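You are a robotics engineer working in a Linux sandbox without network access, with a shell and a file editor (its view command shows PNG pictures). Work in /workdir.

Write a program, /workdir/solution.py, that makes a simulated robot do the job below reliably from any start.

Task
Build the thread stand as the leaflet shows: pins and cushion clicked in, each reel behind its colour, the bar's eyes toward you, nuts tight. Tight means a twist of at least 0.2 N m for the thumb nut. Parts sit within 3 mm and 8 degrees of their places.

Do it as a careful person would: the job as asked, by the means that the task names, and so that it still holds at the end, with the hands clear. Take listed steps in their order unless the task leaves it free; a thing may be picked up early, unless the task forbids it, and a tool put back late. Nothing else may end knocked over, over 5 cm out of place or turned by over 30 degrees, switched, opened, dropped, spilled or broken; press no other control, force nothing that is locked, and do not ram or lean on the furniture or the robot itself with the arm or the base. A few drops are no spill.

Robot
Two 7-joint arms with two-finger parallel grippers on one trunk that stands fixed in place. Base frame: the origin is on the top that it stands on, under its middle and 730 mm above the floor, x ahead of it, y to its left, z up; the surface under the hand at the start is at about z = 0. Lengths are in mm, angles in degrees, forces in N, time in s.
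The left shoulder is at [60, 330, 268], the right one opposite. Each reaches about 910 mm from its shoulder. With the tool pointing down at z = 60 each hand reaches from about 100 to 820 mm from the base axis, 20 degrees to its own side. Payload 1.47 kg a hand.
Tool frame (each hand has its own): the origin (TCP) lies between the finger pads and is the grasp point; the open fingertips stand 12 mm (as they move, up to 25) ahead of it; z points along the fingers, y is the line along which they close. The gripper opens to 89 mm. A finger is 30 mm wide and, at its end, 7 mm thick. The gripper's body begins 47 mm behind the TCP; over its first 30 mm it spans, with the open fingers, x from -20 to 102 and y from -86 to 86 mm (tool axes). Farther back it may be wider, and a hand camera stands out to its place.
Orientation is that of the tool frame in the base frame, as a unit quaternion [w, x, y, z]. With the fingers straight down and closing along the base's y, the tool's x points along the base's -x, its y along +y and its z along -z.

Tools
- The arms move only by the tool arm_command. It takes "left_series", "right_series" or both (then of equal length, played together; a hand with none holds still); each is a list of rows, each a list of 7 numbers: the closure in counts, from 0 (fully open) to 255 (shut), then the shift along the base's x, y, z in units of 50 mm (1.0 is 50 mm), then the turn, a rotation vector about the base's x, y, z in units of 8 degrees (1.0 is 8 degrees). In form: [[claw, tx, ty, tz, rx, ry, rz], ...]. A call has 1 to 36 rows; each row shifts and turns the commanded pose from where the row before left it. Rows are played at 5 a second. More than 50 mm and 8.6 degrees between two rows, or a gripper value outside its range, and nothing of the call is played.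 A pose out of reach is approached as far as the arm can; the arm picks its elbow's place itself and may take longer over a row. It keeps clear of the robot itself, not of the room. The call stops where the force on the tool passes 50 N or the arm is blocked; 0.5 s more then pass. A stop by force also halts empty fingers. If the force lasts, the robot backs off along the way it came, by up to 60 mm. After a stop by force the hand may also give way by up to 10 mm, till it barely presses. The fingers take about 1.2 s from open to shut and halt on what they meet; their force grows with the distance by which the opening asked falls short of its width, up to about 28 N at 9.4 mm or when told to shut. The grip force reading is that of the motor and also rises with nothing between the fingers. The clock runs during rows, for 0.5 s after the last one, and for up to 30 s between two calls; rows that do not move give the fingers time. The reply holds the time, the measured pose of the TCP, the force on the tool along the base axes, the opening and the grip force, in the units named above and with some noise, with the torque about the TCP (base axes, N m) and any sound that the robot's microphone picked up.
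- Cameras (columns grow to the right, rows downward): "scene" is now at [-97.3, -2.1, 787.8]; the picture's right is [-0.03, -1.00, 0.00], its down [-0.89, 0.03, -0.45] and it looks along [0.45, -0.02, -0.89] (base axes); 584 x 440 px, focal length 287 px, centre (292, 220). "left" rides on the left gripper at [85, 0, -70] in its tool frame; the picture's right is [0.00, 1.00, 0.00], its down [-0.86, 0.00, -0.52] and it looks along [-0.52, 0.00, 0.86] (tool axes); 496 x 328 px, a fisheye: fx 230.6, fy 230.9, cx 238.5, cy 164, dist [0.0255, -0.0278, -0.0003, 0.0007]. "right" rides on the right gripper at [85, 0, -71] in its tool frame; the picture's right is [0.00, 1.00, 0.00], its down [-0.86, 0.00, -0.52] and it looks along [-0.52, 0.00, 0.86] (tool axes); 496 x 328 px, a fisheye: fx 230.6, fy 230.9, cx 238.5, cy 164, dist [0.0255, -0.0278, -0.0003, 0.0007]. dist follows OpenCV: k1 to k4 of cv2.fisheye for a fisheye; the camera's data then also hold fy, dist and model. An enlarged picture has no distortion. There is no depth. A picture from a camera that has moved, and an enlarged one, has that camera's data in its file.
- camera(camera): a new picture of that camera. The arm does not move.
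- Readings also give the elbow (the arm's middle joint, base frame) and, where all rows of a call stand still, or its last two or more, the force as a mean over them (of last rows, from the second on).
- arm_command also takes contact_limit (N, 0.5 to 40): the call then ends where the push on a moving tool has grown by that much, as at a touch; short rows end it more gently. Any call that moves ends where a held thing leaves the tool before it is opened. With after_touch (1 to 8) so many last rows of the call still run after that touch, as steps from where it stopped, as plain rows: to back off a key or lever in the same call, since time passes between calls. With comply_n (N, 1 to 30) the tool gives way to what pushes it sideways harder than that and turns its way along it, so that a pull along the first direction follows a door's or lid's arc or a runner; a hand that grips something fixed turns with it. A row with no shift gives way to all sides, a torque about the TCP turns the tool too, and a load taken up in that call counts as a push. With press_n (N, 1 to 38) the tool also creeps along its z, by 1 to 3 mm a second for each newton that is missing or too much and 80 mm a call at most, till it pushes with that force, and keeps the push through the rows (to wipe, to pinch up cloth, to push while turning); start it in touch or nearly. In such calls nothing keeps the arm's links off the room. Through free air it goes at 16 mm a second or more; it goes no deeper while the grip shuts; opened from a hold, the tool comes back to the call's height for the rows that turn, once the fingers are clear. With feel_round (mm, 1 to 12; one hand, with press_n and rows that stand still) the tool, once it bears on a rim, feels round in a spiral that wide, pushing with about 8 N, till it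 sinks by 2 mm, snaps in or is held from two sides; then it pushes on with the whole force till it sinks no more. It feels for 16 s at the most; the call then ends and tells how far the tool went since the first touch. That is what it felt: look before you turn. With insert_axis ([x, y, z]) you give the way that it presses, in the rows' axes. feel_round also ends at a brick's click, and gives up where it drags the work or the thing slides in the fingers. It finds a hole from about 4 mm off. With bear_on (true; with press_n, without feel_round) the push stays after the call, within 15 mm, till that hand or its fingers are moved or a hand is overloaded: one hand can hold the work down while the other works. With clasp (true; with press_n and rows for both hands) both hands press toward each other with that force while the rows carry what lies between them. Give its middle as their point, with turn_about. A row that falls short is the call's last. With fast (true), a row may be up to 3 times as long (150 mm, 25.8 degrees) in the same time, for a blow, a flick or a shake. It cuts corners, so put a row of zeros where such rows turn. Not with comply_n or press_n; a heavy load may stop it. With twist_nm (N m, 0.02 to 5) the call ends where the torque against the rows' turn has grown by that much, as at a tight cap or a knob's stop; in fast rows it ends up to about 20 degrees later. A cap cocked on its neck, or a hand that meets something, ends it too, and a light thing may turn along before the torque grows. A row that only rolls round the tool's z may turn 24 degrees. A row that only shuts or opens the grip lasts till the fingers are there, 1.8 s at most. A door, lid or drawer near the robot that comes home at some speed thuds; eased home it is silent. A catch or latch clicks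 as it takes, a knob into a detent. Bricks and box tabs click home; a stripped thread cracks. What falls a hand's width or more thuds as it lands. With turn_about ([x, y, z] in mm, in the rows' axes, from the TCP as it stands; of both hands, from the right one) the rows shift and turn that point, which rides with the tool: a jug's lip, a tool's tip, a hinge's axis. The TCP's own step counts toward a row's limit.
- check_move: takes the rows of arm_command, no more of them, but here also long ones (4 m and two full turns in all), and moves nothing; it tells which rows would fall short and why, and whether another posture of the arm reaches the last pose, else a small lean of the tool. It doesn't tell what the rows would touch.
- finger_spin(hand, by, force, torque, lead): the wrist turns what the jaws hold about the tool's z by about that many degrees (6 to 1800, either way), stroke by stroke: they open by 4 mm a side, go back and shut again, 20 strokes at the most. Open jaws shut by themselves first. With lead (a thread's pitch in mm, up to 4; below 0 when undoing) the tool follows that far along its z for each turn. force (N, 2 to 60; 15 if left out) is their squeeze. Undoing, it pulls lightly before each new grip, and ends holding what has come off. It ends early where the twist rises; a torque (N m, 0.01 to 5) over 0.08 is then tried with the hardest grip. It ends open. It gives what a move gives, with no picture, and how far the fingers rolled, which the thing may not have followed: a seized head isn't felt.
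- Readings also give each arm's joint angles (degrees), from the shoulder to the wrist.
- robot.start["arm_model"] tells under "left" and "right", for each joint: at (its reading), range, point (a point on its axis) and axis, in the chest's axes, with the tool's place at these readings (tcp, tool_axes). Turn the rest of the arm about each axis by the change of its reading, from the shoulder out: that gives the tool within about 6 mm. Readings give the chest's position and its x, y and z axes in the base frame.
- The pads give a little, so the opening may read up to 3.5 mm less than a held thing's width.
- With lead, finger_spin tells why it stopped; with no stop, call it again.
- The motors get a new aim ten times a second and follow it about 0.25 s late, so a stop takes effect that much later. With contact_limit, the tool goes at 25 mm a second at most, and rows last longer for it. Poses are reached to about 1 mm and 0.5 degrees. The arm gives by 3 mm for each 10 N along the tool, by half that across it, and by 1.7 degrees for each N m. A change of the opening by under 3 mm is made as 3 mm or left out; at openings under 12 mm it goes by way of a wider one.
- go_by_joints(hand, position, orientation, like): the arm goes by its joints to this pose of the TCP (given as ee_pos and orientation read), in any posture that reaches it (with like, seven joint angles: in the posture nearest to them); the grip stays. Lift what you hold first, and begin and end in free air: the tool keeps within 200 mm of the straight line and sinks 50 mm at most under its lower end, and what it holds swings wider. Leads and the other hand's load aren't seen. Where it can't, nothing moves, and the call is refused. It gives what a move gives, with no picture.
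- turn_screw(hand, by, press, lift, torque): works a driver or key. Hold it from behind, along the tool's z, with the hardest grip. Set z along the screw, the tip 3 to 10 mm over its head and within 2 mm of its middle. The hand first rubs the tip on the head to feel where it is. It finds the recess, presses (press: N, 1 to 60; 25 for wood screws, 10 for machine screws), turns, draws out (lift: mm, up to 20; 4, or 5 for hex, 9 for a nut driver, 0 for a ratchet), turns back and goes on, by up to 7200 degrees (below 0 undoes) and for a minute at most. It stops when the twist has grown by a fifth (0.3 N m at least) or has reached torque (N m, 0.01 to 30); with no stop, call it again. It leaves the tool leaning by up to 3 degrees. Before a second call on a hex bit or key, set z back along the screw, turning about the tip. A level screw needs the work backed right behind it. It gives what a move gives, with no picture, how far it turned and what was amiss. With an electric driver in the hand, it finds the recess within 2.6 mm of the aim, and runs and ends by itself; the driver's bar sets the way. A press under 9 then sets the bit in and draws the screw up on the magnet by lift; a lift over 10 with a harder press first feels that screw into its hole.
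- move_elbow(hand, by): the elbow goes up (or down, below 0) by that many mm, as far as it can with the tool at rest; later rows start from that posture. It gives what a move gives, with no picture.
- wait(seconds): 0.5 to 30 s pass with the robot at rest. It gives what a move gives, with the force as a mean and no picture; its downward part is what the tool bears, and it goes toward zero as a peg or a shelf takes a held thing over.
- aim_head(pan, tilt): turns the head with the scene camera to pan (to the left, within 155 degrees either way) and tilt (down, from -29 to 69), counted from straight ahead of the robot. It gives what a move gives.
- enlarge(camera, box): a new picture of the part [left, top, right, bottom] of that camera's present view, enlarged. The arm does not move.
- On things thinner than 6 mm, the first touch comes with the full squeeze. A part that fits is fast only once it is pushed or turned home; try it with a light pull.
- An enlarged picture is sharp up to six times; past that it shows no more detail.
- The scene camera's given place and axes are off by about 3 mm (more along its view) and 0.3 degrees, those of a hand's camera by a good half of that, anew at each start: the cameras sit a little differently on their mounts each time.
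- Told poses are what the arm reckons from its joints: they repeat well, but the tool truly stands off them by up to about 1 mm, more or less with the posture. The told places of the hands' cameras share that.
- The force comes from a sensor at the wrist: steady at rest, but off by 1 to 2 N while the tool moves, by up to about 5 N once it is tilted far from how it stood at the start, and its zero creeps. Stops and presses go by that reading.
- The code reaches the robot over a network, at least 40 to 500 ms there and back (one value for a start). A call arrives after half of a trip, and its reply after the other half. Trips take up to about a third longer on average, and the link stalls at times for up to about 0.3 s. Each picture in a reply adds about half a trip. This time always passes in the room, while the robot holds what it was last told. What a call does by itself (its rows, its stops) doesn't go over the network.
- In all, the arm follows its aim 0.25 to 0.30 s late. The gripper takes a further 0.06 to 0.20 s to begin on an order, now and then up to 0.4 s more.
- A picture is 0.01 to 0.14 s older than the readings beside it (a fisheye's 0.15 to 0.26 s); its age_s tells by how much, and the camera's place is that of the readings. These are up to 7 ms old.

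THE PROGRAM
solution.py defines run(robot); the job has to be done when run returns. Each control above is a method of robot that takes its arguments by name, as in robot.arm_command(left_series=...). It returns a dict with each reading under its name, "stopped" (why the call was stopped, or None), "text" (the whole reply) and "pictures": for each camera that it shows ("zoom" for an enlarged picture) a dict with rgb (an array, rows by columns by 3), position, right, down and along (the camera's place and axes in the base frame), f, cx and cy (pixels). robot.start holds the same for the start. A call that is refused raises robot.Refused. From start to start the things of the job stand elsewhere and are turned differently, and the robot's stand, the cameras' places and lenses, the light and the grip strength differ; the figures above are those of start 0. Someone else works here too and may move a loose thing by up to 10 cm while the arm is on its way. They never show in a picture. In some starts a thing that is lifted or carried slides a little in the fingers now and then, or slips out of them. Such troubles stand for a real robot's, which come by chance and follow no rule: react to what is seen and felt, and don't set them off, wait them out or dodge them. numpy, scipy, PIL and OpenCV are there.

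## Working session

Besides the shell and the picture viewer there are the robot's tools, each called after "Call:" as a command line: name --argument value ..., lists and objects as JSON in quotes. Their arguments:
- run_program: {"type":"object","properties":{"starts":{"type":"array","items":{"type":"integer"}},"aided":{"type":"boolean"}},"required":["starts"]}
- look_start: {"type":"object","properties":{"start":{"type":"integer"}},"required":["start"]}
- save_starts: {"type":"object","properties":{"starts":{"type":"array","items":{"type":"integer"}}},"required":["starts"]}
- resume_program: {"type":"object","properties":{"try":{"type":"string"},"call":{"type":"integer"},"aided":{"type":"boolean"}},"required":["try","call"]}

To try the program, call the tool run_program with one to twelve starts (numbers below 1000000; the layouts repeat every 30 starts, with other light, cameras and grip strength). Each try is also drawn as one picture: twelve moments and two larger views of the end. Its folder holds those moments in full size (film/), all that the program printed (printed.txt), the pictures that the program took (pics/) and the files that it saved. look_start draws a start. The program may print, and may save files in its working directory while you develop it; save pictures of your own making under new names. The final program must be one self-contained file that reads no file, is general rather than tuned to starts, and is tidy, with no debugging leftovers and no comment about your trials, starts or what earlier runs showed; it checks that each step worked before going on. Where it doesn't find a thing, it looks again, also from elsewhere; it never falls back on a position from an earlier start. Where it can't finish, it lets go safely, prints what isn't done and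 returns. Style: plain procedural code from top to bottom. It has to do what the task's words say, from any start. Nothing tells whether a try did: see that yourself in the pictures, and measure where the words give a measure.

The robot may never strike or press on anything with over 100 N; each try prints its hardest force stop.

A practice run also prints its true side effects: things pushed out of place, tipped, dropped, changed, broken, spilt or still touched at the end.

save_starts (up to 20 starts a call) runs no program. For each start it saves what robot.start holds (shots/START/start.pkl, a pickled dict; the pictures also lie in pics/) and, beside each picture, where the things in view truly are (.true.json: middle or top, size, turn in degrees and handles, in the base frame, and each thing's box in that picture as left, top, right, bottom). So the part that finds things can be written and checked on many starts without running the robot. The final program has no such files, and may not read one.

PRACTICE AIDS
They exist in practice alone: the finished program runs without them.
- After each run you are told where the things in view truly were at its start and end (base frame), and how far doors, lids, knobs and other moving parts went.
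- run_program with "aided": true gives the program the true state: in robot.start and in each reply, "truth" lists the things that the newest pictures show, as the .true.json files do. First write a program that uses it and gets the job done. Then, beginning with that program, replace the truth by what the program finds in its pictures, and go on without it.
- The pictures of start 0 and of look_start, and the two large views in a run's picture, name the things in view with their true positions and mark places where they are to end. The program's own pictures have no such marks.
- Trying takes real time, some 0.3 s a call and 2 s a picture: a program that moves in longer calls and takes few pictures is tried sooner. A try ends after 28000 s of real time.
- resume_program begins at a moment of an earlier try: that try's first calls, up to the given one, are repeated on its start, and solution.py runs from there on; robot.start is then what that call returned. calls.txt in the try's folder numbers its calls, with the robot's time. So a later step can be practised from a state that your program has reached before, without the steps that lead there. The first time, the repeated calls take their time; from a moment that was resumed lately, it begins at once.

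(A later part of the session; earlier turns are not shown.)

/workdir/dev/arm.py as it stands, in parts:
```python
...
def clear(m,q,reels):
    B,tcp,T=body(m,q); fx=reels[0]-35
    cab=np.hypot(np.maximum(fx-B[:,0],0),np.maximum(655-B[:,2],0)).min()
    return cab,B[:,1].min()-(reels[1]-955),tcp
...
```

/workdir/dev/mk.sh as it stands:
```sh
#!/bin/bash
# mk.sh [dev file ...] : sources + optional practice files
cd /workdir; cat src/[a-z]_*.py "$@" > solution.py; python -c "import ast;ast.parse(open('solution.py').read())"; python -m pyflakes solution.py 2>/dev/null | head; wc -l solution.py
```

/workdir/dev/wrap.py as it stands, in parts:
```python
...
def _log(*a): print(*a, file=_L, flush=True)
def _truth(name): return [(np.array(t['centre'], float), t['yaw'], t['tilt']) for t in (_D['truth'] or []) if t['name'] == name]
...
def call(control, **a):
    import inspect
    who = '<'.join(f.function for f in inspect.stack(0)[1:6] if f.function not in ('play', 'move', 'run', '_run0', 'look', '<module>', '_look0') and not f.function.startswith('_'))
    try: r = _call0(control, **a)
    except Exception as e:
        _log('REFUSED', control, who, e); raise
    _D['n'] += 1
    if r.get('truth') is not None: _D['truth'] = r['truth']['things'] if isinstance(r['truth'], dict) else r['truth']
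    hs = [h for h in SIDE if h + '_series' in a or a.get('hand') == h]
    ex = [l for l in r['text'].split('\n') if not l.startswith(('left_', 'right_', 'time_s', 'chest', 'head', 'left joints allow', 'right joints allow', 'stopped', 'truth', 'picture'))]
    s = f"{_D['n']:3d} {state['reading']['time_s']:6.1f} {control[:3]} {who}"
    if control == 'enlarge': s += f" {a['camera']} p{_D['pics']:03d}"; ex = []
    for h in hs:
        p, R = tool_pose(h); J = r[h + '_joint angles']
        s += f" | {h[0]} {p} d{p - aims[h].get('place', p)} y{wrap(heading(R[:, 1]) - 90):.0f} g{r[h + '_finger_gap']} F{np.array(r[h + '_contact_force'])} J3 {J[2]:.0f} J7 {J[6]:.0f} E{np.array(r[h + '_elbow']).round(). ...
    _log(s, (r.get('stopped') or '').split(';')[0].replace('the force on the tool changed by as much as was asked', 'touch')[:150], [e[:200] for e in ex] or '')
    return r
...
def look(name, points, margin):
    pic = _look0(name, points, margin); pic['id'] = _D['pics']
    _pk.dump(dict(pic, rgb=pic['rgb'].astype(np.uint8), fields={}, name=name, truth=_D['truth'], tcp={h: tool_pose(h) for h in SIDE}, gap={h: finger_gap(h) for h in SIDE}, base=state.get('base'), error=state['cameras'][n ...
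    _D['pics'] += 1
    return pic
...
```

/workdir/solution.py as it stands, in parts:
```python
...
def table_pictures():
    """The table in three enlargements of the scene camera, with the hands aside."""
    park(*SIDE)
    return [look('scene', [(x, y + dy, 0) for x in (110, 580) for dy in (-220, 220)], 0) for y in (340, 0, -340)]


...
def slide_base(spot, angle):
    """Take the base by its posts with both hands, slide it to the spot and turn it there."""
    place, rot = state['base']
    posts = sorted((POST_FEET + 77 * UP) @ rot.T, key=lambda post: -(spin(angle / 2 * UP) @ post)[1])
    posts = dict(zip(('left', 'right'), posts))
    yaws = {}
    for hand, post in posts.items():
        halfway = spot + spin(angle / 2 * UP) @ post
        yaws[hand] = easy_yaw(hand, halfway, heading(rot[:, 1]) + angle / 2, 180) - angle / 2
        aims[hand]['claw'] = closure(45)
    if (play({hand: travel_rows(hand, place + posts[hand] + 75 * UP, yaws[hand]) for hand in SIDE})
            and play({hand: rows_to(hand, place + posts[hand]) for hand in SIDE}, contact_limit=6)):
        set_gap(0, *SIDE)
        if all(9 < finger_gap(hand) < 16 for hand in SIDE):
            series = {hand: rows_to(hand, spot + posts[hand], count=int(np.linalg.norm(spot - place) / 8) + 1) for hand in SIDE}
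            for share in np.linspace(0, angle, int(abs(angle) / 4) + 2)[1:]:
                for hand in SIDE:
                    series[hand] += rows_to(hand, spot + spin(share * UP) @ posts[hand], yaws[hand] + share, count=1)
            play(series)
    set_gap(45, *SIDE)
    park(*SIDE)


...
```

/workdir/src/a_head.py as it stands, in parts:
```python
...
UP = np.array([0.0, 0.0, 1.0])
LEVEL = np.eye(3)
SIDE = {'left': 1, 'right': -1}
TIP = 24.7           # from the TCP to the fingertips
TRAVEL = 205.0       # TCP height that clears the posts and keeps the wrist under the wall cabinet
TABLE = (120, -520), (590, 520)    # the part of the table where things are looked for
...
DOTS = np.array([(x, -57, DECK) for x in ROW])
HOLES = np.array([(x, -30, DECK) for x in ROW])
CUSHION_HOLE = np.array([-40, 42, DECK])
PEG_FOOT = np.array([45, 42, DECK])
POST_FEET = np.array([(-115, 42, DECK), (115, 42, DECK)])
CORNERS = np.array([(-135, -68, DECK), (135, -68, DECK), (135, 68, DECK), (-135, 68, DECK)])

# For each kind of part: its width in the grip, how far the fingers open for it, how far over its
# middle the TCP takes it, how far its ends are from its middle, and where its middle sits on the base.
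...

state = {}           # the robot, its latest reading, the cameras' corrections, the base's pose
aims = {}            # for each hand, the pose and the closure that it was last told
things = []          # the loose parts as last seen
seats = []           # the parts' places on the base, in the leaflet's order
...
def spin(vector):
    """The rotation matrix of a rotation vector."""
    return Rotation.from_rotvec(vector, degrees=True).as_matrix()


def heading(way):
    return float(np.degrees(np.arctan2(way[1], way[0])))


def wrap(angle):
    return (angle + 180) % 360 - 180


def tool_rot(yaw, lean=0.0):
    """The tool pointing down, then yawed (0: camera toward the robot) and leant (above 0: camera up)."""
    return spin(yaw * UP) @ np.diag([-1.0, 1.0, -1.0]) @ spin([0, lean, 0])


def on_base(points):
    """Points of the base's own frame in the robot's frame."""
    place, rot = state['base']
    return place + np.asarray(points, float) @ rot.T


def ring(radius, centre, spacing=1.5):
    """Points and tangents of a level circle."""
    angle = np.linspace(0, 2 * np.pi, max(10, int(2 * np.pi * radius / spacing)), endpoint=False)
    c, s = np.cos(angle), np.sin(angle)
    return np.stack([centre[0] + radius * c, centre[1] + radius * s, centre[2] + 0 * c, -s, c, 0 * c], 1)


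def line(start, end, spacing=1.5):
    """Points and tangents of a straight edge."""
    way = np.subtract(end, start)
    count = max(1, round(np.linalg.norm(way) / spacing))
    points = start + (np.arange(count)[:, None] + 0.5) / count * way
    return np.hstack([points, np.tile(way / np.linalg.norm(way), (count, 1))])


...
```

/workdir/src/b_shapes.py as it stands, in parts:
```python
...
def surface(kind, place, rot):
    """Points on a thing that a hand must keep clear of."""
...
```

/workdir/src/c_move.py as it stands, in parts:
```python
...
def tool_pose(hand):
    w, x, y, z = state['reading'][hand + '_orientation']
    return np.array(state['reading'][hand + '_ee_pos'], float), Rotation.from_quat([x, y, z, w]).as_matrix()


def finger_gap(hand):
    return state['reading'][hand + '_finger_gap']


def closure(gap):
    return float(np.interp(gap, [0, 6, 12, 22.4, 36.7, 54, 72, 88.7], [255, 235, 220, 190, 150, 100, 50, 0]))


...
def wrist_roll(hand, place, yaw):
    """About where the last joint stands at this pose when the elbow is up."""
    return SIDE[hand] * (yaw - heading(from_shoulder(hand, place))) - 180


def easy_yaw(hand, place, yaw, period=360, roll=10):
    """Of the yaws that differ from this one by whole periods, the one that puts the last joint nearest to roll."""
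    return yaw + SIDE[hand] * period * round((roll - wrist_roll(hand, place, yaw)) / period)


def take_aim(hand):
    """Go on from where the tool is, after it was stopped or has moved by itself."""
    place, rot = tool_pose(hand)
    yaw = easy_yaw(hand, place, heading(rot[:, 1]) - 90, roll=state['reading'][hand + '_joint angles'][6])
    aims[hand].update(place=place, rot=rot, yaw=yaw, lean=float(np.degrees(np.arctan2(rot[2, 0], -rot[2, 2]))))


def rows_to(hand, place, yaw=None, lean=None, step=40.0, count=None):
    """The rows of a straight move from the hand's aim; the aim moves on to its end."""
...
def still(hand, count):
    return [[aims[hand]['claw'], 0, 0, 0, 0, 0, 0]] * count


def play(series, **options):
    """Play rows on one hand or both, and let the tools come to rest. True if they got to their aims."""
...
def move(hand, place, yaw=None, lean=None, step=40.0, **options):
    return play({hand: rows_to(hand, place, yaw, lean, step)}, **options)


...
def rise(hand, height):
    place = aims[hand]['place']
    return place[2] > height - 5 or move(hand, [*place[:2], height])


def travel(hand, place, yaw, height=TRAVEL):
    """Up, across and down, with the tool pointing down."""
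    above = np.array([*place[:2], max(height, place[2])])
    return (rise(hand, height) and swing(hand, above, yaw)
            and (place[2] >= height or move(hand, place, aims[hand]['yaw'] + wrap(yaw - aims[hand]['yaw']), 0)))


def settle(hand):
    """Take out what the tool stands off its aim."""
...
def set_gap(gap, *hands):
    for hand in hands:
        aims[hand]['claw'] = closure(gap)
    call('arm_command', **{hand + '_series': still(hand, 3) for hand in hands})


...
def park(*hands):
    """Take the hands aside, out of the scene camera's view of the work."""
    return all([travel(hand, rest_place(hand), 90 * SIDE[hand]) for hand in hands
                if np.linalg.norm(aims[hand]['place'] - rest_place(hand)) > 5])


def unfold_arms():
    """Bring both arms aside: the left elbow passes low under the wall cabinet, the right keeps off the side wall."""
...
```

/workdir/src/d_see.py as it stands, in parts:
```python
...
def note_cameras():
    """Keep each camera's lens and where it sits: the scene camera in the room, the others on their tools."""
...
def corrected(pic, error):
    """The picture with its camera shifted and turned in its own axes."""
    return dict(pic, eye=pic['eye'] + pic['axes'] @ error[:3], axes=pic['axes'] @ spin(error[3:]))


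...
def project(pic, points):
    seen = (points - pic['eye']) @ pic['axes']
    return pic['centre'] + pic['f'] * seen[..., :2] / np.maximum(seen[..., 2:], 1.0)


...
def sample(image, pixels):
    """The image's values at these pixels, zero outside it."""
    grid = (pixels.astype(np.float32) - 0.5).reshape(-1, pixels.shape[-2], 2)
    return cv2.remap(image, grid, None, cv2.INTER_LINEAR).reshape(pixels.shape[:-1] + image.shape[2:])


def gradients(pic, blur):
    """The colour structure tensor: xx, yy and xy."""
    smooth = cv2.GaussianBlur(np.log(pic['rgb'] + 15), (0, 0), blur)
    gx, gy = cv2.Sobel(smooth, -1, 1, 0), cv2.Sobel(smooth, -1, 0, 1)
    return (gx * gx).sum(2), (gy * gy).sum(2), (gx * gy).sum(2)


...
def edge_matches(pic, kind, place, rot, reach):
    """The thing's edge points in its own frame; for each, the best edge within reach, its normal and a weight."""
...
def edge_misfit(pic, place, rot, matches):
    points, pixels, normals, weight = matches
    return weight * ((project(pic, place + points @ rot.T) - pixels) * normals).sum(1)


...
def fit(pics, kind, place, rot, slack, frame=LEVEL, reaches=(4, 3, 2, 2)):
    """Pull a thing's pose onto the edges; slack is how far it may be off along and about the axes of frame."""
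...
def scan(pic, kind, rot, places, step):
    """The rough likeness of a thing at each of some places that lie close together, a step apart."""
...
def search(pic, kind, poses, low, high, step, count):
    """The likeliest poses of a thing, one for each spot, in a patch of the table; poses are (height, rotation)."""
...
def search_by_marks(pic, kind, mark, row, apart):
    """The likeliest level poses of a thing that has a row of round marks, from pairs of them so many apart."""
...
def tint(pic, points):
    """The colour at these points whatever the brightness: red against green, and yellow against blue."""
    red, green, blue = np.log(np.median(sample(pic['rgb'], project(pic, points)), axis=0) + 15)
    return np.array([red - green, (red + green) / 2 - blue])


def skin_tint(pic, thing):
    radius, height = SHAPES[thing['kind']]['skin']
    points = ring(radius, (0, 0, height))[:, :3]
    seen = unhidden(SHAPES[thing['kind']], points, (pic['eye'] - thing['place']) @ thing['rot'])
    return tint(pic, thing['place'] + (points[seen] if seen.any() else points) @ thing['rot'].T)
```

```bash
cd /workdir && cat > src/e_base.py <<'E'
# ---------------------------------------------------------------- the base

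def table_pictures():
    """The table in three enlargements of the scene camera, with the hands aside."""
    park(*SIDE)
    return [look('scene', [(x, y + dy, 0) for x in (110, 580) for dy in (-220, 220)], 0) for y in (340, 0, -340)]


def find_base(pics):
    """Find the base anywhere on the table by its row of dots. True if it was found."""
    found = [fit(pics, 'base', place, rot, [3, 3, 0.3, 0, 0, 3])
             for pic in pics for place, rot in search_by_marks(pic, 'base', 'dot', DOTS, 2)]
    best = max(found, key=lambda thing: thing['score'], default={'score': 0})
    if best['score'] > 0.35:
        state['base'] = best['place'], best['rot']
    return best['score'] > 0.35


def base_in(pic, slack):
    """The base as a picture shows it, about where it was last seen; None if it is not there."""
    place, rot = state['base']
    guesses = [(place, rot)] + search(pic, 'base', [(0, rot)], place[:2] - 110, place[:2] + 110, 2, 3)
    found = [fit([pic], 'base', *guess, slack, reaches=(8, 5, 3, 2)) for guess in guesses]
    best = max(found, key=lambda thing: thing['score'] - 0.05 * (np.linalg.norm(thing['place'] - place) > 20))
    return best if best['score'] > 0.3 else None


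def free_room(pics):
    """A grid on the table, and how far each of its points is from the edges that things other than the base make."""
    grid = np.stack(np.meshgrid(np.arange(0.0, 600, 2), np.arange(-500.0, 500, 2), [0.0]), -1)[:, :, 0]
    taken = np.zeros(grid.shape[:2], bool)
    for pic in pics:
        xx, yy, _ = gradients(pic, 1.0)
        edges = (xx + yy > 0.5).astype(np.uint8)
        cv2.fillConvexPoly(edges, cv2.convexHull(project(pic, on_base(
            np.vstack([CORNERS * [1.05, 1.1, 1], CORNERS * [1.05, 1.1, 0]]))).astype(np.int32)), 0)
        for foot in on_base(POST_FEET):
            cv2.line(edges, *project(pic, foot + [[0, 0, 0], [0, 0, 115]]).astype(int).tolist(), 0, 30)
        taken |= sample(edges, project(pic, grid)) > 0
    taken[grid[..., 0] < 160] = False
    return grid, 2 * cv2.distanceTransform((~taken).astype(np.uint8), cv2.DIST_L2, 5)


def turning_spot(pics):
    """The nearest spot where the base has room to turn."""
    grid, room = free_room(pics)
    away = np.linalg.norm(grid - state['base'][0], axis=2)
    merit = np.where((grid[..., 0] >= 220) & (away < 160), np.minimum(room, 170) - 0.05 * away, -1000)
    return grid[np.unravel_index(merit.argmax(), merit.shape)]


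def slide_base(spot, angle):
    """Take the base by its posts with both hands, slide it to the spot and turn it there."""
    place, rot = state['base']
    posts = sorted((POST_FEET + 76 * UP) @ rot.T, key=lambda post: -(spin(angle / 2 * UP) @ post)[1])
    posts = dict(zip(('left', 'right'), posts))
    yaws = {hand: easy_yaw(hand, spot + spin(angle / 2 * UP) @ post, heading(rot[:, 1]) + angle / 2, 180) - angle / 2
            for hand, post in posts.items()}
    set_gap(45, *SIDE)
    if (all(travel(hand, place + posts[hand] + 75 * UP, yaws[hand]) for hand in SIDE)
            and play({hand: rows_to(hand, place + posts[hand]) for hand in SIDE}, contact_limit=6)):
        set_gap(0, *SIDE)
        if all(9 < finger_gap(hand) < 16 for hand in SIDE):
            count = int(np.linalg.norm(spot - place) / 8) + 1
            series = {hand: rows_to(hand, spot + posts[hand], count=count) for hand in SIDE}
            for share in np.linspace(0, angle, int(abs(angle) / 4) + 2)[1:]:
                for hand in SIDE:
                    series[hand] += rows_to(hand, spot + spin(share * UP) @ posts[hand], yaws[hand] + share, count=1)
            play(series)
        set_gap(45, *SIDE)
    play({hand: rows_to(hand, [*aims[hand]['place'][:2], TRAVEL]) for hand in SIDE})


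def face_base():
    """Turn the base on the table till its dots face the robot. True if they do."""
    for _ in range(7):
        pics = table_pictures()
        if not find_base(pics):
            continue
        angle = wrap(-heading(state['base'][1][:, 1]))
        if abs(angle) < 12:
            return True
        slide_base(turning_spot(pics), angle if abs(angle) < 100 else angle / 2)
    return False


def learn_mount(name, pics, leeway, base_leeway):
    """Fit how a camera sits on its mount, together with the base's pose, to its pictures. True if they agree."""
    place, rot = state['base']
    views = [(pic, base_in(pic, [5, 5, 3, 0.5, 0.5, 1])) for pic in pics]
    views = [(pic, edge_matches(pic, 'base', found['place'], found['rot'], 2)) for pic, found in views if found]

    def base_pose(values):
        return np.array([*(place[:2] + values[6:8]), 0]), spin(values[8] * UP) @ rot

    def misfit(values):
        return np.concatenate([edge_misfit(corrected(pic, values[:6]), *base_pose(values), matches)
                               for pic, matches in views] + [values / [*leeway, *base_leeway]])

    values = least_squares(misfit, least_squares(misfit, np.zeros(9)).x, loss='soft_l1').x
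    if len(views) < 0.7 * len(pics) or np.abs(misfit(values)).mean() > 1 or np.abs(values[:6] / leeway).max() > 5:
        return False
    state['cameras'][name]['error'] = state['cameras'][name]['error'] + values[:6]
    state['base'] = base_pose(values)
    return True


def calibrate(name):
    """Calibrate a camera on the base: a hand's with the hand turned several ways, the scene camera after those."""
    if name == 'scene':
        return learn_mount(name, [look(name, on_base(CORNERS), 60)], [3, 3, 6, 0.3, 0.3, 0.3], [0.1, 0.1, 0.05])
    pics = []
    for x, y, z, yaw in ((0, 10, 200, 10), (0, -25, 85, 0), (-20, -45, 185, 90), (0, -90, 185, 180), (20, -45, 185, 250)):
        if travel(name, on_base((-SIDE[name] * x, y, z)), SIDE[name] * yaw + heading(state['base'][1][:, 1]), 185):
            pics.append(look(name, on_base(np.vstack([DOTS[1:5], HOLES[1:5]])), 25))
    park(name)
    return len(pics) > 3 and learn_mount(name, pics, [2, 2, 2, 0.2, 0.2, 0.2], [30, 30, 5])


def prepare_base():
    """Step 1: the base stands with its dots toward the robot, and the cameras agree on where it is."""
    waiting = ['left', 'right', 'scene']
    for _ in range(4):
        if not face_base():
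            return False
        while waiting and calibrate(waiting[0]):
            waiting.pop(0)
        if not waiting:
            pic = look('scene', on_base(DOTS), 15)
            for seat, dot in zip([seat for seat in seats if seat['kind'] == 'reel'], DOTS):
                seat['tint'] = tint(pic, on_base(ring(3, dot)[:, :3]))
            return True
    return False


E
cat > src/f_find.py <<'E'
# ---------------------------------------------------------------- finding the parts

def upright(thing):
    return thing['rot'][2, 2] > 0.85


def resting_poses(kind):
    """The heights and rotations in which a loose part may rest: standing, or lying in any direction."""
    standing, lying = {'pin': (44, 12), 'reel': (29, 22), 'thimble': (14, 13), 'cushion': (29, 24), 'nut': (14, 18)}[kind]
    return [(standing, LEVEL)], [(lying, spin(yaw * UP) @ spin([0, 90, 0])) for yaw in range(0, 360, 15)]


def fit_resting(pic, kind, place, rot, lift, reaches=(8, 5, 3, 2)):
    """Fit a part that rests on something; lift is how much its height is in doubt."""
    level = rot[2, 2] > 0.85
    thing = fit([pic], kind, place, rot, [3, 3, lift, 0, 0, 5 if kind == 'bar' or not level else 0], reaches=reaches)
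    return dict(thing, camera=pic['camera'], tint=skin_tint(pic, thing) if kind != 'bar' else None)


def fit_near(pic, thing, reach, lift):
    """The best fit of a part within reach of where it was last seen."""
    kind, place = thing['kind'], thing['place']
    turns = (0,) if upright(thing) and kind != 'bar' else (-2, 0, 2) if kind == 'bar' else (-14, -7, 0, 7, 14)
    poses = [(place[2], spin(turn * UP) @ thing['rot']) for turn in turns]
    guesses = search(pic, kind, poses, place[:2] - reach, place[:2] + reach, 1, 3) + [(place, thing['rot'])]
    return max((fit_resting(pic, kind, *guess, lift) for guess in guesses), key=lambda found: found['score'])


def plausible(thing):
    """Whether a find has its kind's colour and is not a part that is already in its place."""
    red, yellow = thing['tint'] if thing['tint'] is not None else (0, 0)
    coloured = {'pin': yellow < 0.55, 'thimble': yellow < 0.55, 'cushion': red > 0.45 > yellow - 0.2,
                'nut': yellow > 0.65}.get(thing['kind'], True)
    return coloured and all(np.linalg.norm((on_base(seat['at']) - thing['place'])[:2]) > 9 for seat in seats
                            if seat['done'] and seat['kind'] != 'bar' or seat['done'] and thing['kind'] == 'bar')


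def find_parts(pics, kind, poses, wanted):
    """Up to so many parts of a kind; a find that is not clear is looked at again in a closer picture."""
    finds = []
    for pic in pics:
        guesses = (search_by_marks(pic, 'bar', 'hole', np.array([(-115, 0, 26), (115, 0, 26)]), 1) if kind == 'bar'
                   else search(pic, kind, poses, *TABLE, 2, wanted + 8))
        finds += [fit_resting(pic, kind, place + 20 * UP * (kind == 'bar'), rot, 1, (3, 2)) for place, rot in guesses]
    found, tried = [], []
    for thing in sorted(filter(plausible, finds), key=lambda find: -find['score']):
        if len(found) == wanted or len(tried) > wanted + 4 or thing['score'] < 0.35:
            break
        if (any(np.linalg.norm((thing['place'] - other['place'])[:2]) < 15 for other in found + things)
                or any(np.linalg.norm(thing['place'] - other['place']) < 15 and thing['camera'] == other['camera']
                       for other in tried)):
            continue
        tried.append(thing)
        if thing['score'] < 0.72:
            thing = fit_near(look(thing['camera'], thing['place'], 140 if kind == 'bar' else 45), thing, 5, 1)
        if thing['score'] > 0.5 and plausible(thing):
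            found.append(thing)
    return found


def survey():
    """Look over the table from the head and from both hands for the parts that are not yet in their places."""
    pics = table_pictures()
    if not find_base(pics):
        return False
    state['room'] = free_room(pics)
    pics += [look(hand, [(x, SIDE[hand] * y, 20) for x in (170, 490) for y in (200, 440)], 0) for hand in SIDE]
    things.clear()
    for kind in ('bar', 'reel', 'cushion', 'nut', 'pin', 'thimble'):
        for poses in [None] if kind == 'bar' else resting_poses(kind):
            wanted = (sum(seat['kind'] == kind and not seat['done'] for seat in seats)
                      - sum(thing['kind'] == kind for thing in things))
            if wanted:
                things.extend(find_parts(pics, kind, poses, wanted))
    return True


def part_for(seat):
    """The loose part that belongs in a seat: a reel by its colour, else the one with most room round it."""
    loose = [thing for thing in things if thing['kind'] == seat['kind']]
    if seat['kind'] != 'reel':
        return max(loose, key=lambda thing: (upright(thing), -thing['place'][0]), default=None)
    free = [other for other in seats if other['kind'] == 'reel' and not other['done']]
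    unlike = np.array([[np.linalg.norm(other['tint'] - thing['tint']) for other in free] for thing in loose])
    pairs = zip(*linear_sum_assignment(unlike.reshape(len(loose), len(free)) ** 2))
    return next((loose[k] for k, n in pairs if free[n] is seat), None)


E
cat > src/g_hand.py <<'E'
# ---------------------------------------------------------------- taking and placing a part

def obstacles(without=None):
    """Points on the base, on the parts that sit on it and on the loose parts."""
    place, rot = state['base']
    return np.vstack([surface('base', place, rot)]
                     + [surface(seat['kind'], on_base(seat['at']), rot) for seat in seats if seat['done']]
                     + [surface(thing['kind'], thing['place'], thing['rot']) for thing in things if thing is not without])


def clearance(points, place, rot, gap):
    """How far these points stay from the fingers, their brackets, the gripper's body and the camera."""
    x, y, z = ((points - place) @ rot).T
    boxes = [(-15, 15, gap / 2 + 7, TIP), (-15, 15, gap / 2 + 17, TIP - 22),
             (-20, 20, max(50, gap / 2 + 42), TIP - 59), (-20, 102, 50, -47), (-55, 102, 60, -90)]
    return min(np.max([back - x, x - front, np.abs(y) - side, z - end], axis=0).min() for back, front, side, end in boxes)


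def roomy_yaw(hand, place, gap, points, yaws=range(0, 360, 6), shunned=()):
    """Of these yaws, the one that leaves the hand most room at this place, with the wrist well within its range."""
    def merit(yaw):
        roll = abs(wrist_roll(hand, place, yaw) - 10)
        return (min(clearance(points, place, tool_rot(yaw), gap), 9) - 0.01 * roll - 0.5 * max(roll - 135, 0)
                - sum(6 * max(0, 1 - abs(wrap(2 * (yaw - other))) / 90) for other in shunned))

    return max((easy_yaw(hand, place, yaw) for yaw in yaws), key=merit)


def holds(hand, kind):
    return abs(finger_gap(hand) - PARTS[kind]['width'] + 1) < 3.2


def grip_pose(hand, thing):
    """Where the TCP takes an upright part, and with which yaw."""
    part, kind = PARTS[thing['kind']], thing['kind']
    place = thing['place'] + part['grip'] * UP
    if kind != 'bar':
        return place, roomy_yaw(hand, place, part['opening'], obstacles(thing), shunned=state['balked'])
    along, turn = heading(thing['rot'][:, 0]), wrap(heading(state['base'][1][:, 0]) - heading(thing['rot'][:, 0]))
    return place, min((easy_yaw(hand, place, yaw) for yaw in (along, along + 180)), key=lambda yaw: max(
        abs(wrist_roll(hand, place, yaw) - 10), abs(wrist_roll(hand, on_base(part['seats'][0]), yaw + turn) - 10)))


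def look_closely(hand, thing):
    """Hover over a part and find it in the hand's camera. True if it is there."""
    part = PARTS[thing['kind']]
    for _ in range(3):
        place, yaw = grip_pose(hand, thing)
        height = max(thing['place'][2] + part['half'] + TIP + 20, 115 if thing['kind'] == 'bar' else 0)
        if not travel(hand, np.array([*place[:2], height]), yaw):
            return False
        ends = thing['place'] + np.outer([-1, 1], 115 * thing['rot'][:, 0] if thing['kind'] == 'bar' else 0.6 * part['half'] * UP)
        found = fit_near(look(hand, ends, 36), thing, 20, 4)
        if found['score'] < 0.4:
            return False
        moved = np.linalg.norm((found['place'] - thing['place'])[:2])
        thing.update(place=found['place'], rot=found['rot'])
        if moved < 8:
            return True
    return False


def pick(hand, thing):
    """Take an upright part and lift it. True if the hand holds it."""
    kind, part = thing['kind'], PARTS[thing['kind']]
    aims[hand]['claw'] = closure(part['opening'])
    set_gap(part['opening'], hand)
    if not look_closely(hand, thing):
        return False
    place, yaw = thing['place'] + part['grip'] * UP, aims[hand]['yaw']
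    if kind == 'bar':
        yaw += wrap(2 * (heading(thing['rot'][:, 0]) - yaw)) / 2
    top = thing['place'][2] + part['half'] + TIP
    move(hand, [*place[:2], top + 6], yaw)
    settle(hand)
    if not move(hand, place, contact_limit=4) and tool_pose(hand)[0][2] > max(top - 7, place[2] + 2):
        state['balked'].append(yaw)
        return False
    set_gap(0, hand)
    state['taken'] = aims[hand]['place'], yaw
    state['held'] = thing['place'] - aims[hand]['place'], thing['rot']
    if holds(hand, kind) and move(hand, aims[hand]['place'] + 14 * UP, contact_limit=8) and holds(hand, kind):
        things.remove(next(other for other in things if other is thing)) if False else None
        things[:] = [other for other in things if other is not thing]
        rot = tool_rot(yaw)
        state['held'] = state['held'][0] @ rot, rot.T @ thing['rot']
        return True
    set_gap(part['opening'], hand)
    return False


def measure_held(hand, kind):
    """Find how the part sits between the fingers, where it may have slid and tilted. True if it was seen."""
    place, rot = tool_pose(hand)
    offset, turn = state['held']
    half = PARTS[kind]['half']
    ends = [(-115, 0, 0), (90, 0, 0)] if kind == 'bar' else [(0, 0, -half), (0, 0, 0.7 * half)]
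    pic = look(hand, place + (offset + np.array(ends) @ turn.T) @ rot.T, 28)
    middle = place + rot @ (offset * [1, 0, 1])
    shifts = np.array([(x, 0, z) for x in np.arange(-12, 12.1, 1) for z in np.arange(-5, 22.1, 1)]) @ rot.T
    guesses = [(middle, rot @ turn)]
    for tilt in (0, -6, 6, -13, 13):
        tilted = rot @ spin([0, tilt, 0]) @ turn
        guesses.append((middle + shifts[scan(pic, kind, tilted, middle + shifts, 1).argmax()], tilted))
    slack = [3, 0.5, 3, 0.5, 3, 0.5 * (kind == 'bar')]
    best = max((fit([pic], kind, *guess, slack, rot, (8, 5, 3, 2)) for guess in guesses), key=lambda found: found['score'])
    if best['score'] > 0.3:
        state['held'] = (best['place'] - place) @ rot, rot.T @ best['rot']
    return best['score'] > 0.3


def measure_base(hand, seat):
    """Find the base in the hand's camera. True if it is about where it was."""
    found = base_in(look(hand, on_base(np.vstack([CORNERS * [0.8, 1, 1], seat['at']])), 10), [3, 3, 1.5, 0, 0, 1])
    if found is None:
        return False
    moved = np.linalg.norm(found['place'] - state['base'][0])
    state['base'] = found['place'], found['rot']
    return moved < 10


def seated_pose(hand, seat):
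    """The TCP's place, yaw and lean that put the held part upright in its seat."""
    offset, turn = state['held']
    yaw, lean = aims[hand]['yaw'], float(np.degrees(np.arctan2(turn[0, 2], -turn[2, 2])))
    lean = np.clip(lean, -20, 20) * (abs(lean) > 1.5)
    if seat['kind'] == 'bar':
        yaw += wrap(heading(state['base'][1][:, 0]) - heading(tool_rot(yaw, lean) @ turn[:, 0]))
    half = PARTS[seat['kind']]['half']
    return on_base(seat['at']) - half * UP - tool_rot(yaw, lean) @ (offset - half * turn[:, 2]), yaw, lean


def bring(hand, seat):
    """Carry the part over its seat and line it up there by the hand's camera. True if it is lined up."""
    kind, part = seat['kind'], PARTS[seat['kind']]
    place = on_base(seat['at']) + part['grip'] * UP
    yaws = range(0, 360, 6)
    if kind == 'bar':
        yaws = [heading(state['base'][1][:, 0]) - heading(tool_rot(0) @ state['held'][1][:, 0])]
    yaw = roomy_yaw(hand, place, part['opening'], obstacles(), yaws)
    if not (travel(hand, place + (part['entry'] + 28) * UP, yaw) and holds(hand, kind)):
        return False
    if not (measure_base(hand, seat) and measure_held(hand, kind)):
        return False
    place, yaw, lean = seated_pose(hand, seat)
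    move(hand, place + (part['entry'] + 4) * UP, yaw, lean, contact_limit=4)
    settle(hand)
    return holds(hand, kind)


def feel_in(hand, force):
    """Feel round for the hole and press."""
    call('arm_command', **{hand + '_series': still(hand, 3)}, press_n=force, feel_round=4, insert_axis=[0, 0, -1])
    take_aim(hand)


def insert(hand, seat):
    """Lower the part into its seat. True if it went in."""
    kind, part = seat['kind'], PARTS[seat['kind']]
    place = seated_pose(hand, seat)[0]
    state['clicked'] = False
    move(hand, place - 3 * UP, contact_limit=3)
    if kind in ('pin', 'cushion'):
        feel_in(hand, 28)
        return state['clicked']
    if tool_pose(hand)[0][2] - place[2] > part['entry'] - 2.2:
        feel_in(hand, 8)
    return tool_pose(hand)[0][2] - place[2] < part['entry'] - 2.2


def screw_down(hand):
    """Turn the nut till it is tight. True if the twist has risen to what was asked."""
    for _ in range(7):
        stopped = call('finger_spin', hand=hand, by=1800, force=20, torque=0.3, lead=1.0)['stopped']
        if stopped:
            break
    aims[hand]['claw'] = closure(finger_gap(hand))
    take_aim(hand)
    return 'torque asked' in str(stopped)


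def sits(hand, seat):
    """Whether the hand's camera shows the part in its seat."""
    kind, place = seat['kind'], on_base(seat['at'])
    half = PARTS[kind]['half']
    ends = on_base(POST_FEET + 95 * UP) if kind == 'bar' else [place - half * UP, place + half * UP]
    thing = fit([look(hand, ends, 24)], kind, place, state['base'][1], [2, 2, 3, 0, 0, 0.5 * (kind == 'bar')], reaches=(8, 5, 3, 2))
    return thing['score'] > 0.35 and np.linalg.norm(thing['place'] - place) < 3


def put_back(hand, kind):
    """Set a held part down where it was taken."""
    place, yaw = state['taken']
    if travel(hand, place + 30 * UP, yaw):
        move(hand, place, contact_limit=3)
    set_gap(PARTS[kind]['opening'], hand)


def place_part(hand, seat):
    """Put the held part in its seat and let go. True if it sits there."""
    kind, part = seat['kind'], PARTS[seat['kind']]
    for _ in range(4):
        if bring(hand, seat) and insert(hand, seat):
            fast = kind != 'nut' or screw_down(hand)
            set_gap(part['opening'], hand)
            rise(hand, seat['at'][2] + part['half'] + TIP + 20)
            return sits(hand, seat) and fast
        if not holds(hand, kind):
            return False
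    put_back(hand, kind)
    return False


E
cat > src/h_run.py <<'E'
# ---------------------------------------------------------------- the job

def fill(seat):
    """Fetch the part for a seat and put it there; after any trouble, look over the table again. True if it sits."""
    state['balked'] = []
    for attempt in range(7):
        if (attempt or part_for(seat) is None) and not survey():
            continue
        thing = part_for(seat)
        if thing is None:
            continue
        hand = 'left' if thing['place'][1] > 0 else 'right'
        park(*(other for other in SIDE if other != hand))
        if upright(thing) and pick(hand, thing) and place_part(hand, seat):
            return True
    return False


def run(robot):
    state.update(robot=robot, reading=robot.start, clicked=False)
    things.clear()
    seats[:] = [{'kind': kind, 'at': at, 'done': False} for kind, part in PARTS.items() for at in part['seats']]
    for hand in SIDE:
        aims[hand] = {'claw': 0.0}
        take_aim(hand)
    note_cameras()
    if unfold_arms() and prepare_base():
        for seat in seats:
            seat['done'] = fill(seat)
            if not seat['done']:
                break
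    park(*SIDE)
    missing = [seat['kind'] for seat in seats if not seat['done']]
    print('Not done: ' + ', '.join(missing) if missing else 'The thread stand is built.')
E
python - <<'E'
s=open('src/g_hand.py').read()
s=s.replace("        things.remove(next(other for other in things if other is thing)) if False else None\n","").replace("    aims[hand]['claw'] = closure(part['opening'])\n    set_gap","    set_gap")
open('src/g_hand.py','w').write(s)
s=open('src/a_head.py').read()
a=s.index('# For each kind of part'); b=s.index('state = {}')
s=s[:a]+'''# For each kind of part, in the leaflet's order: its width in the grip, how far the fingers open for it, how far over
# its middle the TCP takes it, half its height, how far over its seat it begins to enter, and its seats on the base.
PARTS = {
    'pin': {'width': 6, 'opening': 17, 'grip': 2.5, 'half': 37, 'entry': 11, 'seats': HOLES + 26 * UP},
    'reel': {'width': 28.5, 'opening': 43, 'grip': 20, 'half': 24, 'entry': 61, 'seats': HOLES + 26 * UP},
    'thimble': {'width': 17.5, 'opening': 31, 'grip': 21, 'half': 11, 'entry': 14, 'seats': [PEG_FOOT + 11 * UP]},
    'cushion': {'width': 40, 'opening': 55, 'grip': 18, 'half': 22, 'entry': 11, 'seats': [CUSHION_HOLE + 11 * UP]},
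    'bar': {'width': 18, 'opening': 40, 'grip': 20, 'half': 6, 'entry': 22, 'seats': [POST_FEET.mean(0) + 95 * UP]},
    'nut': {'width': 26, 'opening': 39, 'grip': 19.5, 'half': 8, 'entry': 10, 'seats': POST_FEET + 109 * UP},
}

'''+s[b:]
open('src/a_head.py','w').write(s)
E
cat > dev/trace.py <<'E'


# ---- practice tracing
def _t(t): return f"{t['kind']} {t['place']} tilt {np.degrees(np.arccos(np.clip(t['rot'][2,2],-1,1))):.1f} yaw {heading(t['rot'][:,0] if t['rot'][2,2]>.85 else t['rot'][:,2]):.1f} sc {t['score']:.2f} {t.get('camera','')[:1]} {'' if t.get('tint') is None else np.round(t['tint'],2).tolist()}"
_NAME = {'pin': 'reel pin', 'reel': 'cotton reel', 'cushion': 'pin cushion', 'thimble': 'thimble', 'nut': 'thumb nut', 'bar': 'guide bar', 'base': 'thread stand base'}
def _near(kind, p):
    T = _truth(_NAME[kind])
    return min(T, key=lambda t: np.linalg.norm(t[0] - p)) if T else None
def _wrapf(name, after):
    f = globals()[name]
    def _g(*a, **k):
        r = f(*a, **k)
        try: after(r, *a, **k)
        except Exception as e: _log('trace error', name, repr(e))
        return r
    globals()[name] = _g
_wrapf('fit_near', lambda r, pic, t, *a: _log('    near', _t(r), 'was', t['place'], f"{t['score']:.2f}", 'T', _near(t['kind'], r['place'])))
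_wrapf('base_in', lambda r, *a: _log('    base_in', r and _t(r), 'T', _truth(_NAME['base'])))
_wrapf('find_base', lambda r, *a: _log('    find_base', r, state.get('base', [0])[0], 'T', _truth(_NAME['base'])))
_wrapf('learn_mount', lambda r, n, *a: _log('    mount', n, r, state['cameras'][n]['error'].round(2).tolist(), state['base'][0]))
_wrapf('survey', lambda r: [_log('    S', _t(t)) for t in things])
def _held(r, hand, kind):
    p, R = tool_pose(hand); o, T = state['held']
    _log('    held', r, kind, 'off', o, 'tilt', f"{np.degrees(np.arctan2(T[0, 2], -T[2, 2])):.1f}", 'at', p + R @ o, f"sc {_D.get('best', 0):.2f}", 'T', _near(kind, p + R @ o)); _D['best'] = 0
_wrapf('measure_held', _held)
def _fit(r, *a, **k):
    _D['last'] = r
    if r['kind'] != 'base' and len(a) > 5: _D['best'] = max(_D.get('best', 0), r['score'])
_wrapf('fit', _fit)
_wrapf('sits', lambda r, hand, seat: _log('    sits', r, _t(_D['last']), 'd', _D['last']['place'] - on_base(seat['at']), 'T', _near(seat['kind'], on_base(seat['at']))))
_wrapf('insert', lambda r, hand, seat: _log('    insert', r, seat['kind'], f"short {tool_pose(hand)[0][2] - seated_pose(hand, seat)[0][2]:.1f}"))
_wrapf('pick', lambda r, hand, t: _log('    pick', r, t['kind']))
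def _fill(r, seat):
    _log('=== fill', r, seat['kind'], seat['at'], 'call', _D['n'])
    _pk.dump(({k: v for k, v in state.items() if k not in ('robot', 'reading')}, aims, things, [dict(s, done=s['done'] or (s is seat and r)) for s in seats], _D['n'], _D['pics']), open(f"state{_D['n']:04d}.pkl", 'wb'))
_wrapf('fill', _fill)
E
sed -i "s/'look', '<module>', '_look0')/'look', '<module>', '_look0', '<genexpr>', 'swing', 'fill')/; s/inspect.stack(0)\[1:6\]/inspect.stack(0)[1:5]/" dev/wrap.py
dev/mk.sh dev/wrap.py dev/trace.py
```

```text
1037 solution.py
```

Call:
run_program --starts '[0]' --aided true

```text
start 0: the program ran to its end; ended at 939 s after 381 calls; force stops 1, the hardest at 50 N; side effects: none; picture: runs/017_start0/film.png
truly, at the start (base frame, mm): thread stand base middle [254.0, 7.0, 64.0], turned 82.0 degrees; cotton reel middle [275.0, 224.0, 30.0], turned 4.0 degrees; cotton reel middle [210.0, 283.0, 30.0], turned 4.0 degrees; cotton reel middle [335.0, 228.0, 30.0], turned 4.0 degrees; cotton reel middle [215.0, 219.0, 30.0], turned 4.0 degrees; cotton reel middle [330.0, 292.0, 30.0], turned 4.0 degrees; cotton reel middle [270.0, 287.0, 30.0], turned 4.0 degrees; thimble middle [316.0, -376.0, 11.0], turned 131.0 degrees; guide bar middle [305.0, -220.0, 20.0], turned 0.0 degrees; reel pin middle [200.0, -265.0, 45.0], turned 0.0 degrees; reel pin middle [200.0, -310.0, 45.0], turned 0.0 degrees; reel pin middle [235.0, -265.0, 45.0], turned 0.0 degrees; reel pin middle [235.0, -310.0, 45.0], turned 0.0 degrees; reel pin middle [270.0, -265.0, 45.0], turned 0.0 degrees; reel pin middle [270.0, -310.0, 45.0], turned 0.0 degrees; pin cushion middle [319.0, -288.0, 30.0], turned 0.0 degrees
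truly, at the end (base frame, mm): thread stand base middle [249.0, -17.0, 64.0], turned -89.0 degrees; cotton reel middle [275.0, 224.0, 30.0], turned 4.0 degrees; cotton reel middle [210.0, 283.0, 30.0], turned 4.0 degrees; cotton reel middle [335.0, 228.0, 30.0], turned 4.0 degrees; cotton reel middle [215.0, 219.0, 30.0], turned 4.0 degrees; cotton reel middle [330.0, 292.0, 30.0], turned 4.0 degrees; cotton reel middle [270.0, 287.0, 30.0], turned 4.0 degrees; thimble middle [316.0, -376.0, 11.0], turned 131.0 degrees; guide bar middle [305.0, -220.0, 20.0], turned 0.0 degrees; reel pin middle [201.0, -266.0, 25.0], turned 6.0 degrees; reel pin middle [230.0, -294.0, 24.0], turned 134.0 degrees; reel pin middle [232.0, -236.0, 28.0], turned 8.0 degrees; reel pin middle [262.0, -303.0, 24.0], turned -86.0 degrees; reel pin middle [270.0, -265.0, 45.0], turned 0.0 degrees; reel pin middle [270.0, -310.0, 45.0], turned 0.0 degrees; pin cushion middle [319.0, -288.0, 30.0], turned 0.0 degrees
Not done: pin, pin, pin, pin, pin, pin, reel, reel, reel, reel, reel, reel, thimble, cushion, bar, nut, nut
```

```bash
cd /workdir && cat > dev/l.sh <<'E'
#!/bin/bash
# l.sh run from to : compact log
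sed -n "$2,$3p" /workdir/runs/$1*/log.txt | sed -E 's/ J3 [-0-9]+ J7 [-0-9]+ E\[[^]]*\]//g; s/array//g; s/ +/ /g; s/\[ /[/g; s/stopped in row [0-9]+ \((left|right) hand\): //g' | cut -c1-${4:-190}
E
chmod +x dev/l.sh; grep -n "^    \|===\|EXC\|Error\|REFUSED\|real" runs/017_start0/log.txt | sed -E 's/array//g; s/ +/ /g' | cut -c1-170 | head -75
```

```text
8: find_base True [253.4 4.7 -2.9] T [(([254., 7., 64.]), 82.0, 0)]
24: find_base True [247.3 -15.1 -2.2] T [(([248., -13., 64.]), -1.0, 0)]
40: find_base True [246.4 -18.1 -2.1] T [(([248., -16., 64.]), -89.0, 0)]
58: base_in base [246.4 -15.9 0.5] tilt 0.1 yaw -88.6 sc 0.94 T [(([248., -16., 64.]), -89.0, 0)]
59: base_in base [246.8 -15.7 0.5] tilt 0.1 yaw -88.6 sc 0.75 T [(([248., -16., 64.]), -89.0, 0)]
60: base_in base [246. -16.2 -0.6] tilt 0.7 yaw -88.6 sc 0.79 T [(([248., -16., 64.]), -89.0, 0)]
61: base_in base [247.7 -17.1 1.5] tilt 1.5 yaw -88.5 sc 0.77 T [(([248., -16., 64.]), -89.0, 0)]
62: base_in base [247.9 -16.8 0.1] tilt 0.5 yaw -88.5 sc 0.80 T [(([248., -16., 64.]), -89.0, 0)]
63: mount left True [-0.54, -0.42, 0.67, -0.08, -0.11, 0.16] [247. -16.6 0. ]
81: base_in base [245.6 -15.9 2.7] tilt 0.2 yaw -88.4 sc 0.95 T [(([248., -16., 64.]), -89.0, 0)]
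82: base_in base [244.9 -15.8 2.9] tilt 0.2 yaw -88.3 sc 0.75 T [(([248., -16., 64.]), -89.0, 0)]
83: base_in base [247.6 -14.2 2.1] tilt 0.4 yaw -88.3 sc 0.82 T [(([248., -16., 64.]), -89.0, 0)]
84: base_in base [250.5 -16. 4.1] tilt 1.6 yaw -88.3 sc 0.77 T [(([248., -16., 64.]), -89.0, 0)]
85: base_in base [248.7 -18.5 2.3] tilt 0.3 yaw -88.4 sc 0.78 T [(([248., -16., 64.]), -89.0, 0)]
86: mount right True [-1.37, 1.18, 3.36, 0.1, 0.33, 0.01] [247.8 -16.2 0. ]
88: base_in base [246.2 -18.1 -2. ] tilt 0.3 yaw -88.8 sc 0.85 T [(([248., -16., 64.]), -89.0, 0)]
89: mount scene True [1.55, 1.39, -1.24, 0.24, -0.26, -0.45] [247.8 -16.2 0. ]
94: find_base True [247.8 -16.2 -0. ] T [(([248., -16., 64.]), -89.0, 0)]
98: near bar [ 307.1 -215.7 18.4] tilt 0.0 yaw 0.3 sc 0.56 s was [ 306.6 -215.2 19.9] 0.50 T (([ 305., -220., 20.]), 0.0, 0)
100: near pin [ 233.2 -266.6 43.1] tilt 0.0 yaw 0.0 sc 0.88 r [0.05999999865889549, 0.10000000149011612] was [ 231.1 -266.3 44. ] 0.61 T (([ 235., -265., 45.]), 0.0, 0)
102: near pin [ 202.4 -265.5 43.9] tilt 0.0 yaw 0.0 sc 0.76 s [0.11999999731779099, 0.1599999964237213] was [ 202. -265.5 44. ] 0.59 T (([ 200., -265., 45.]), 0.0, 0)
104: near pin [ 402.6 -489.4 60.7] tilt 0.0 yaw 0.0 sc 0.55 r [0.019999999552965164, 0.10999999940395355] was [ 408.7 -507.2 43.9] 0.59 T (([ 270., -310., 45.]), 0.0, 0)
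106: near thimble [ 323. -379.5 3.6] tilt 0.0 yaw 0.0 sc 0.68 s [0.11999999731779099, 0.23999999463558197] was [ 317.4 -374.4 14. ] 0.67 T (([ 316., -376., 11.]), 131.0, 
107: S bar [ 307.1 -215.7 18.4] tilt 0.0 yaw 0.3 sc 0.56 s 
108: S reel [214.5 219.3 27.9] tilt 0.0 yaw 0.0 sc 0.88 s [-0.3400000035762787, 0.3499999940395355]
109: S reel [328.6 291.9 28.7] tilt 0.0 yaw 0.0 sc 0.84 l [0.3400000035762787, 0.6000000238418579]
110: S reel [275.7 225.1 25.4] tilt 0.0 yaw 0.0 sc 0.82 s [0.7400000095367432, 0.5899999737739563]
111: S reel [207. 283. 26.4] tilt 0.0 yaw 0.0 sc 0.82 l [0.6600000262260437, 1.090000033378601]
112: S reel [333.3 227. 25.5] tilt 0.0 yaw 0.0 sc 0.79 l [0.33000001311302185, 1.059999942779541]
113: S reel [268.1 287.5 29.2] tilt 0.0 yaw 0.0 sc 0.75 s [0.20000000298023224, 0.30000001192092896]
114: S cushion [ 318.5 -289.5 29.9] tilt 0.0 yaw 0.0 sc 0.96 r [0.7900000214576721, 0.3199999928474426]
115: S nut [ 414.5 -265.5 13.8] tilt 0.0 yaw 0.0 sc 0.89 r [0.28999999165534973, 1.100000023841858]
116: S nut [ 414.8 -312.7 13.8] tilt 0.0 yaw 0.0 sc 0.89 r [0.2800000011920929, 1.100000023841858]
117: S pin [ 268.7 -266.5 43.9] tilt 0.0 yaw 0.0 sc 0.91 r [0.05000000074505806, 0.09000000357627869]
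118: S pin [ 269. -311.9 43.8] tilt 0.0 yaw 0.0 sc 0.87 r [0.07000000029802322, 0.11999999731779099]
119: S pin [ 233.5 -312.3 43.8] tilt 0.0 yaw 0.0 sc 0.80 r [0.07000000029802322, 0.11999999731779099]
120: S pin [ 233.2 -266.6 43.1] tilt 0.0 yaw 0.0 sc 0.88 r [0.05999999865889549, 0.10000000149011612]
121: S pin [ 202.4 -265.5 43.9] tilt 0.0 yaw 0.0 sc 0.76 s [0.11999999731779099, 0.1599999964237213]
122: S pin [ 402.6 -489.4 60.7] tilt 0.0 yaw 0.0 sc 0.55 r [0.019999999552965164, 0.10999999940395355]
123: S thimble [ 323. -379.5 3.6] tilt 0.0 yaw 0.0 sc 0.68 s [0.11999999731779099, 0.23999999463558197]
128: near pin [ 199.8 -266.1 44.6] tilt 0.0 yaw 0.0 sc 0.71 r [0.05000000074505806, 0.09000000357627869] was [ 202.4 -265.5 43.9] 0.76 T (([ 200., -265., 45.]), 0.0, 0)
134: pick False pin
140: find_base True [247.9 -16.2 -0. ] T [(([248., -16., 64.]), -89.0, 0)]
144: near bar [ 307.2 -215.8 18.3] tilt 0.0 yaw 0.3 sc 0.56 s was [ 306.3 -215.2 20.1] 0.50 T (([ 305., -220., 20.]), 0.0, 0)
146: near pin [ 202.7 -310.5 43.9] tilt 0.0 yaw 0.0 sc 0.75 s [0.12999999523162842, 0.1899999976158142] was [ 202.5 -310.3 44.1] 0.63 T (([ 200., -310., 45.]), 0.0, 0)
148: near pin [ 296.9 -505.2 43.1] tilt 0.0 yaw 0.0 sc 0.48 r [0.05000000074505806, 0.23999999463558197] was [ 296.7 -510.4 44. ] 0.61 T (([ 270., -310., 45.]), 0.0, 0)
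150: near pin [ 202.4 -265.5 43.9] tilt 0.0 yaw 0.0 sc 0.75 s [0.10999999940395355, 0.1599999964237213] was [ 202. -265.5 44. ] 0.60 T (([ 200., -265., 45.]), 0.0, 0)
152: near thimble [ 324. -380.4 1.8] tilt 0.0 yaw 0.0 sc 0.68 s [0.11999999731779099, 0.23000000417232513] was [ 317.4 -374.4 14. ] 0.65 T (([ 316., -376., 11.]), 131.0, 
153: S bar [ 307.2 -215.8 18.3] tilt 0.0 yaw 0.3 sc 0.56 s 
154: S reel [214.5 219.2 28.1] tilt 0.0 yaw 0.0 sc 0.88 s [-0.3400000035762787, 0.3400000035762787]
155: S reel [328.6 291.9 28.6] tilt 0.0 yaw 0.0 sc 0.84 l [0.3400000035762787, 0.6100000143051147]
156: S reel [275.5 225. 25.7] tilt 0.0 yaw 0.0 sc 0.82 s [0.75, 0.6100000143051147]
157: S reel [207.5 283.1 27.3] tilt 0.0 yaw 0.0 sc 0.82 l [0.6299999952316284, 1.090000033378601]
158: S reel [334.1 229.3 28.4] tilt 0.0 yaw 0.0 sc 0.76 s [0.28999999165534973, 1.090000033378601]
159: S reel [268. 287.4 29.2] tilt 0.0 yaw 0.0 sc 0.75 s [0.1899999976158142, 0.2800000011920929]
160: S cushion [ 318.5 -289.4 29.1] tilt 0.0 yaw 0.0 sc 0.97 r [0.7699999809265137, 0.3100000023841858]
161: S nut [ 414.7 -265.5 13.4] tilt 0.0 yaw 0.0 sc 0.88 r [0.2800000011920929, 1.090000033378601]
162: S nut [ 414.9 -312.7 13.7] tilt 0.0 yaw 0.0 sc 0.88 r [0.2800000011920929, 1.0800000429153442]
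163: S pin [ 268.9 -266.4 43.8] tilt 0.0 yaw 0.0 sc 0.90 r [0.05999999865889549, 0.10000000149011612]
164: S pin [ 232.7 -266.5 41.9] tilt 0.0 yaw 0.0 sc 0.85 r [0.09000000357627869, 0.1599999964237213]
165: S pin [ 269.1 -311.7 43.8] tilt 0.0 yaw 0.0 sc 0.84 r [0.07000000029802322, 0.11999999731779099]
166: S pin [ 233.6 -312.2 43.8] tilt 0.0 yaw 0.0 sc 0.79 r [0.10999999940395355, 0.14000000059604645]
167: S pin [ 202.7 -310.5 43.9] tilt 0.0 yaw 0.0 sc 0.75 s [0.12999999523162842, 0.1899999976158142]
168: S pin [ 202.4 -265.5 43.9] tilt 0.0 yaw 0.0 sc 0.75 s [0.10999999940395355, 0.1599999964237213]
169: S thimble [ 324. -380.4 1.8] tilt 0.0 yaw 0.0 sc 0.68 s [0.11999999731779099, 0.23000000417232513]
174: near pin [ 200.5 -266.1 45.7] tilt 0.0 yaw 0.0 sc 0.81 r [0.09000000357627869, 0.10000000149011612] was [ 202.4 -265.5 43.9] 0.75 T (([ 200., -265., 45.]), 0.0, 0)
180: pick False pin
186: find_base True [247.9 -16.2 -0. ] T [(([248., -16., 64.]), -89.0, 0)]
190: near bar [ 307.1 -215.8 18.3] tilt 0.0 yaw 0.3 sc 0.56 s was [ 306.7 -215.2 19.9] 0.50 T (([ 305., -220., 20.]), 0.0, 0)
192: near pin [ 202.7 -310.5 43.9] tilt 0.0 yaw 0.0 sc 0.76 s [0.12999999523162842, 0.1899999976158142] was [ 202.5 -310.3 44.1] 0.63 T (([ 200., -310., 45.]), 0.0, 0)
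194: near pin [ 296.7 -505.1 42.6] tilt 0.0 yaw 0.0 sc 0.49 r [0.05999999865889549, 0.2199999988079071] was [ 296.7 -508.5 44. ] 0.61 T (([ 270., -310., 45.]), 0.0, 0)
196: near pin [ 202.4 -265.5 43.9] tilt 0.0 yaw 0.0 sc 0.76 s [0.10999999940395355, 0.1599999964237213] was [ 202. -265.5 44. ] 0.60 T (([ 200., -265., 45.]), 0.0, 0)
198: near thimble [ 323.3 -379.7 3.1] tilt 0.0 yaw 0.0 sc 0.68 s [0.10999999940395355, 0.23999999463558197] was [ 317.4 -374.4 14. ] 0.67 T (([ 316., -376., 11.]), 131.0,
199: S bar [ 307.1 -215.8 18.3] tilt 0.0 yaw 0.3 sc 0.56 s 
200: S reel [214.6 219.3 27.8] tilt 0.0 yaw 0.0 sc 0.88 s [-0.3499999940395355, 0.36000001430511475]
```

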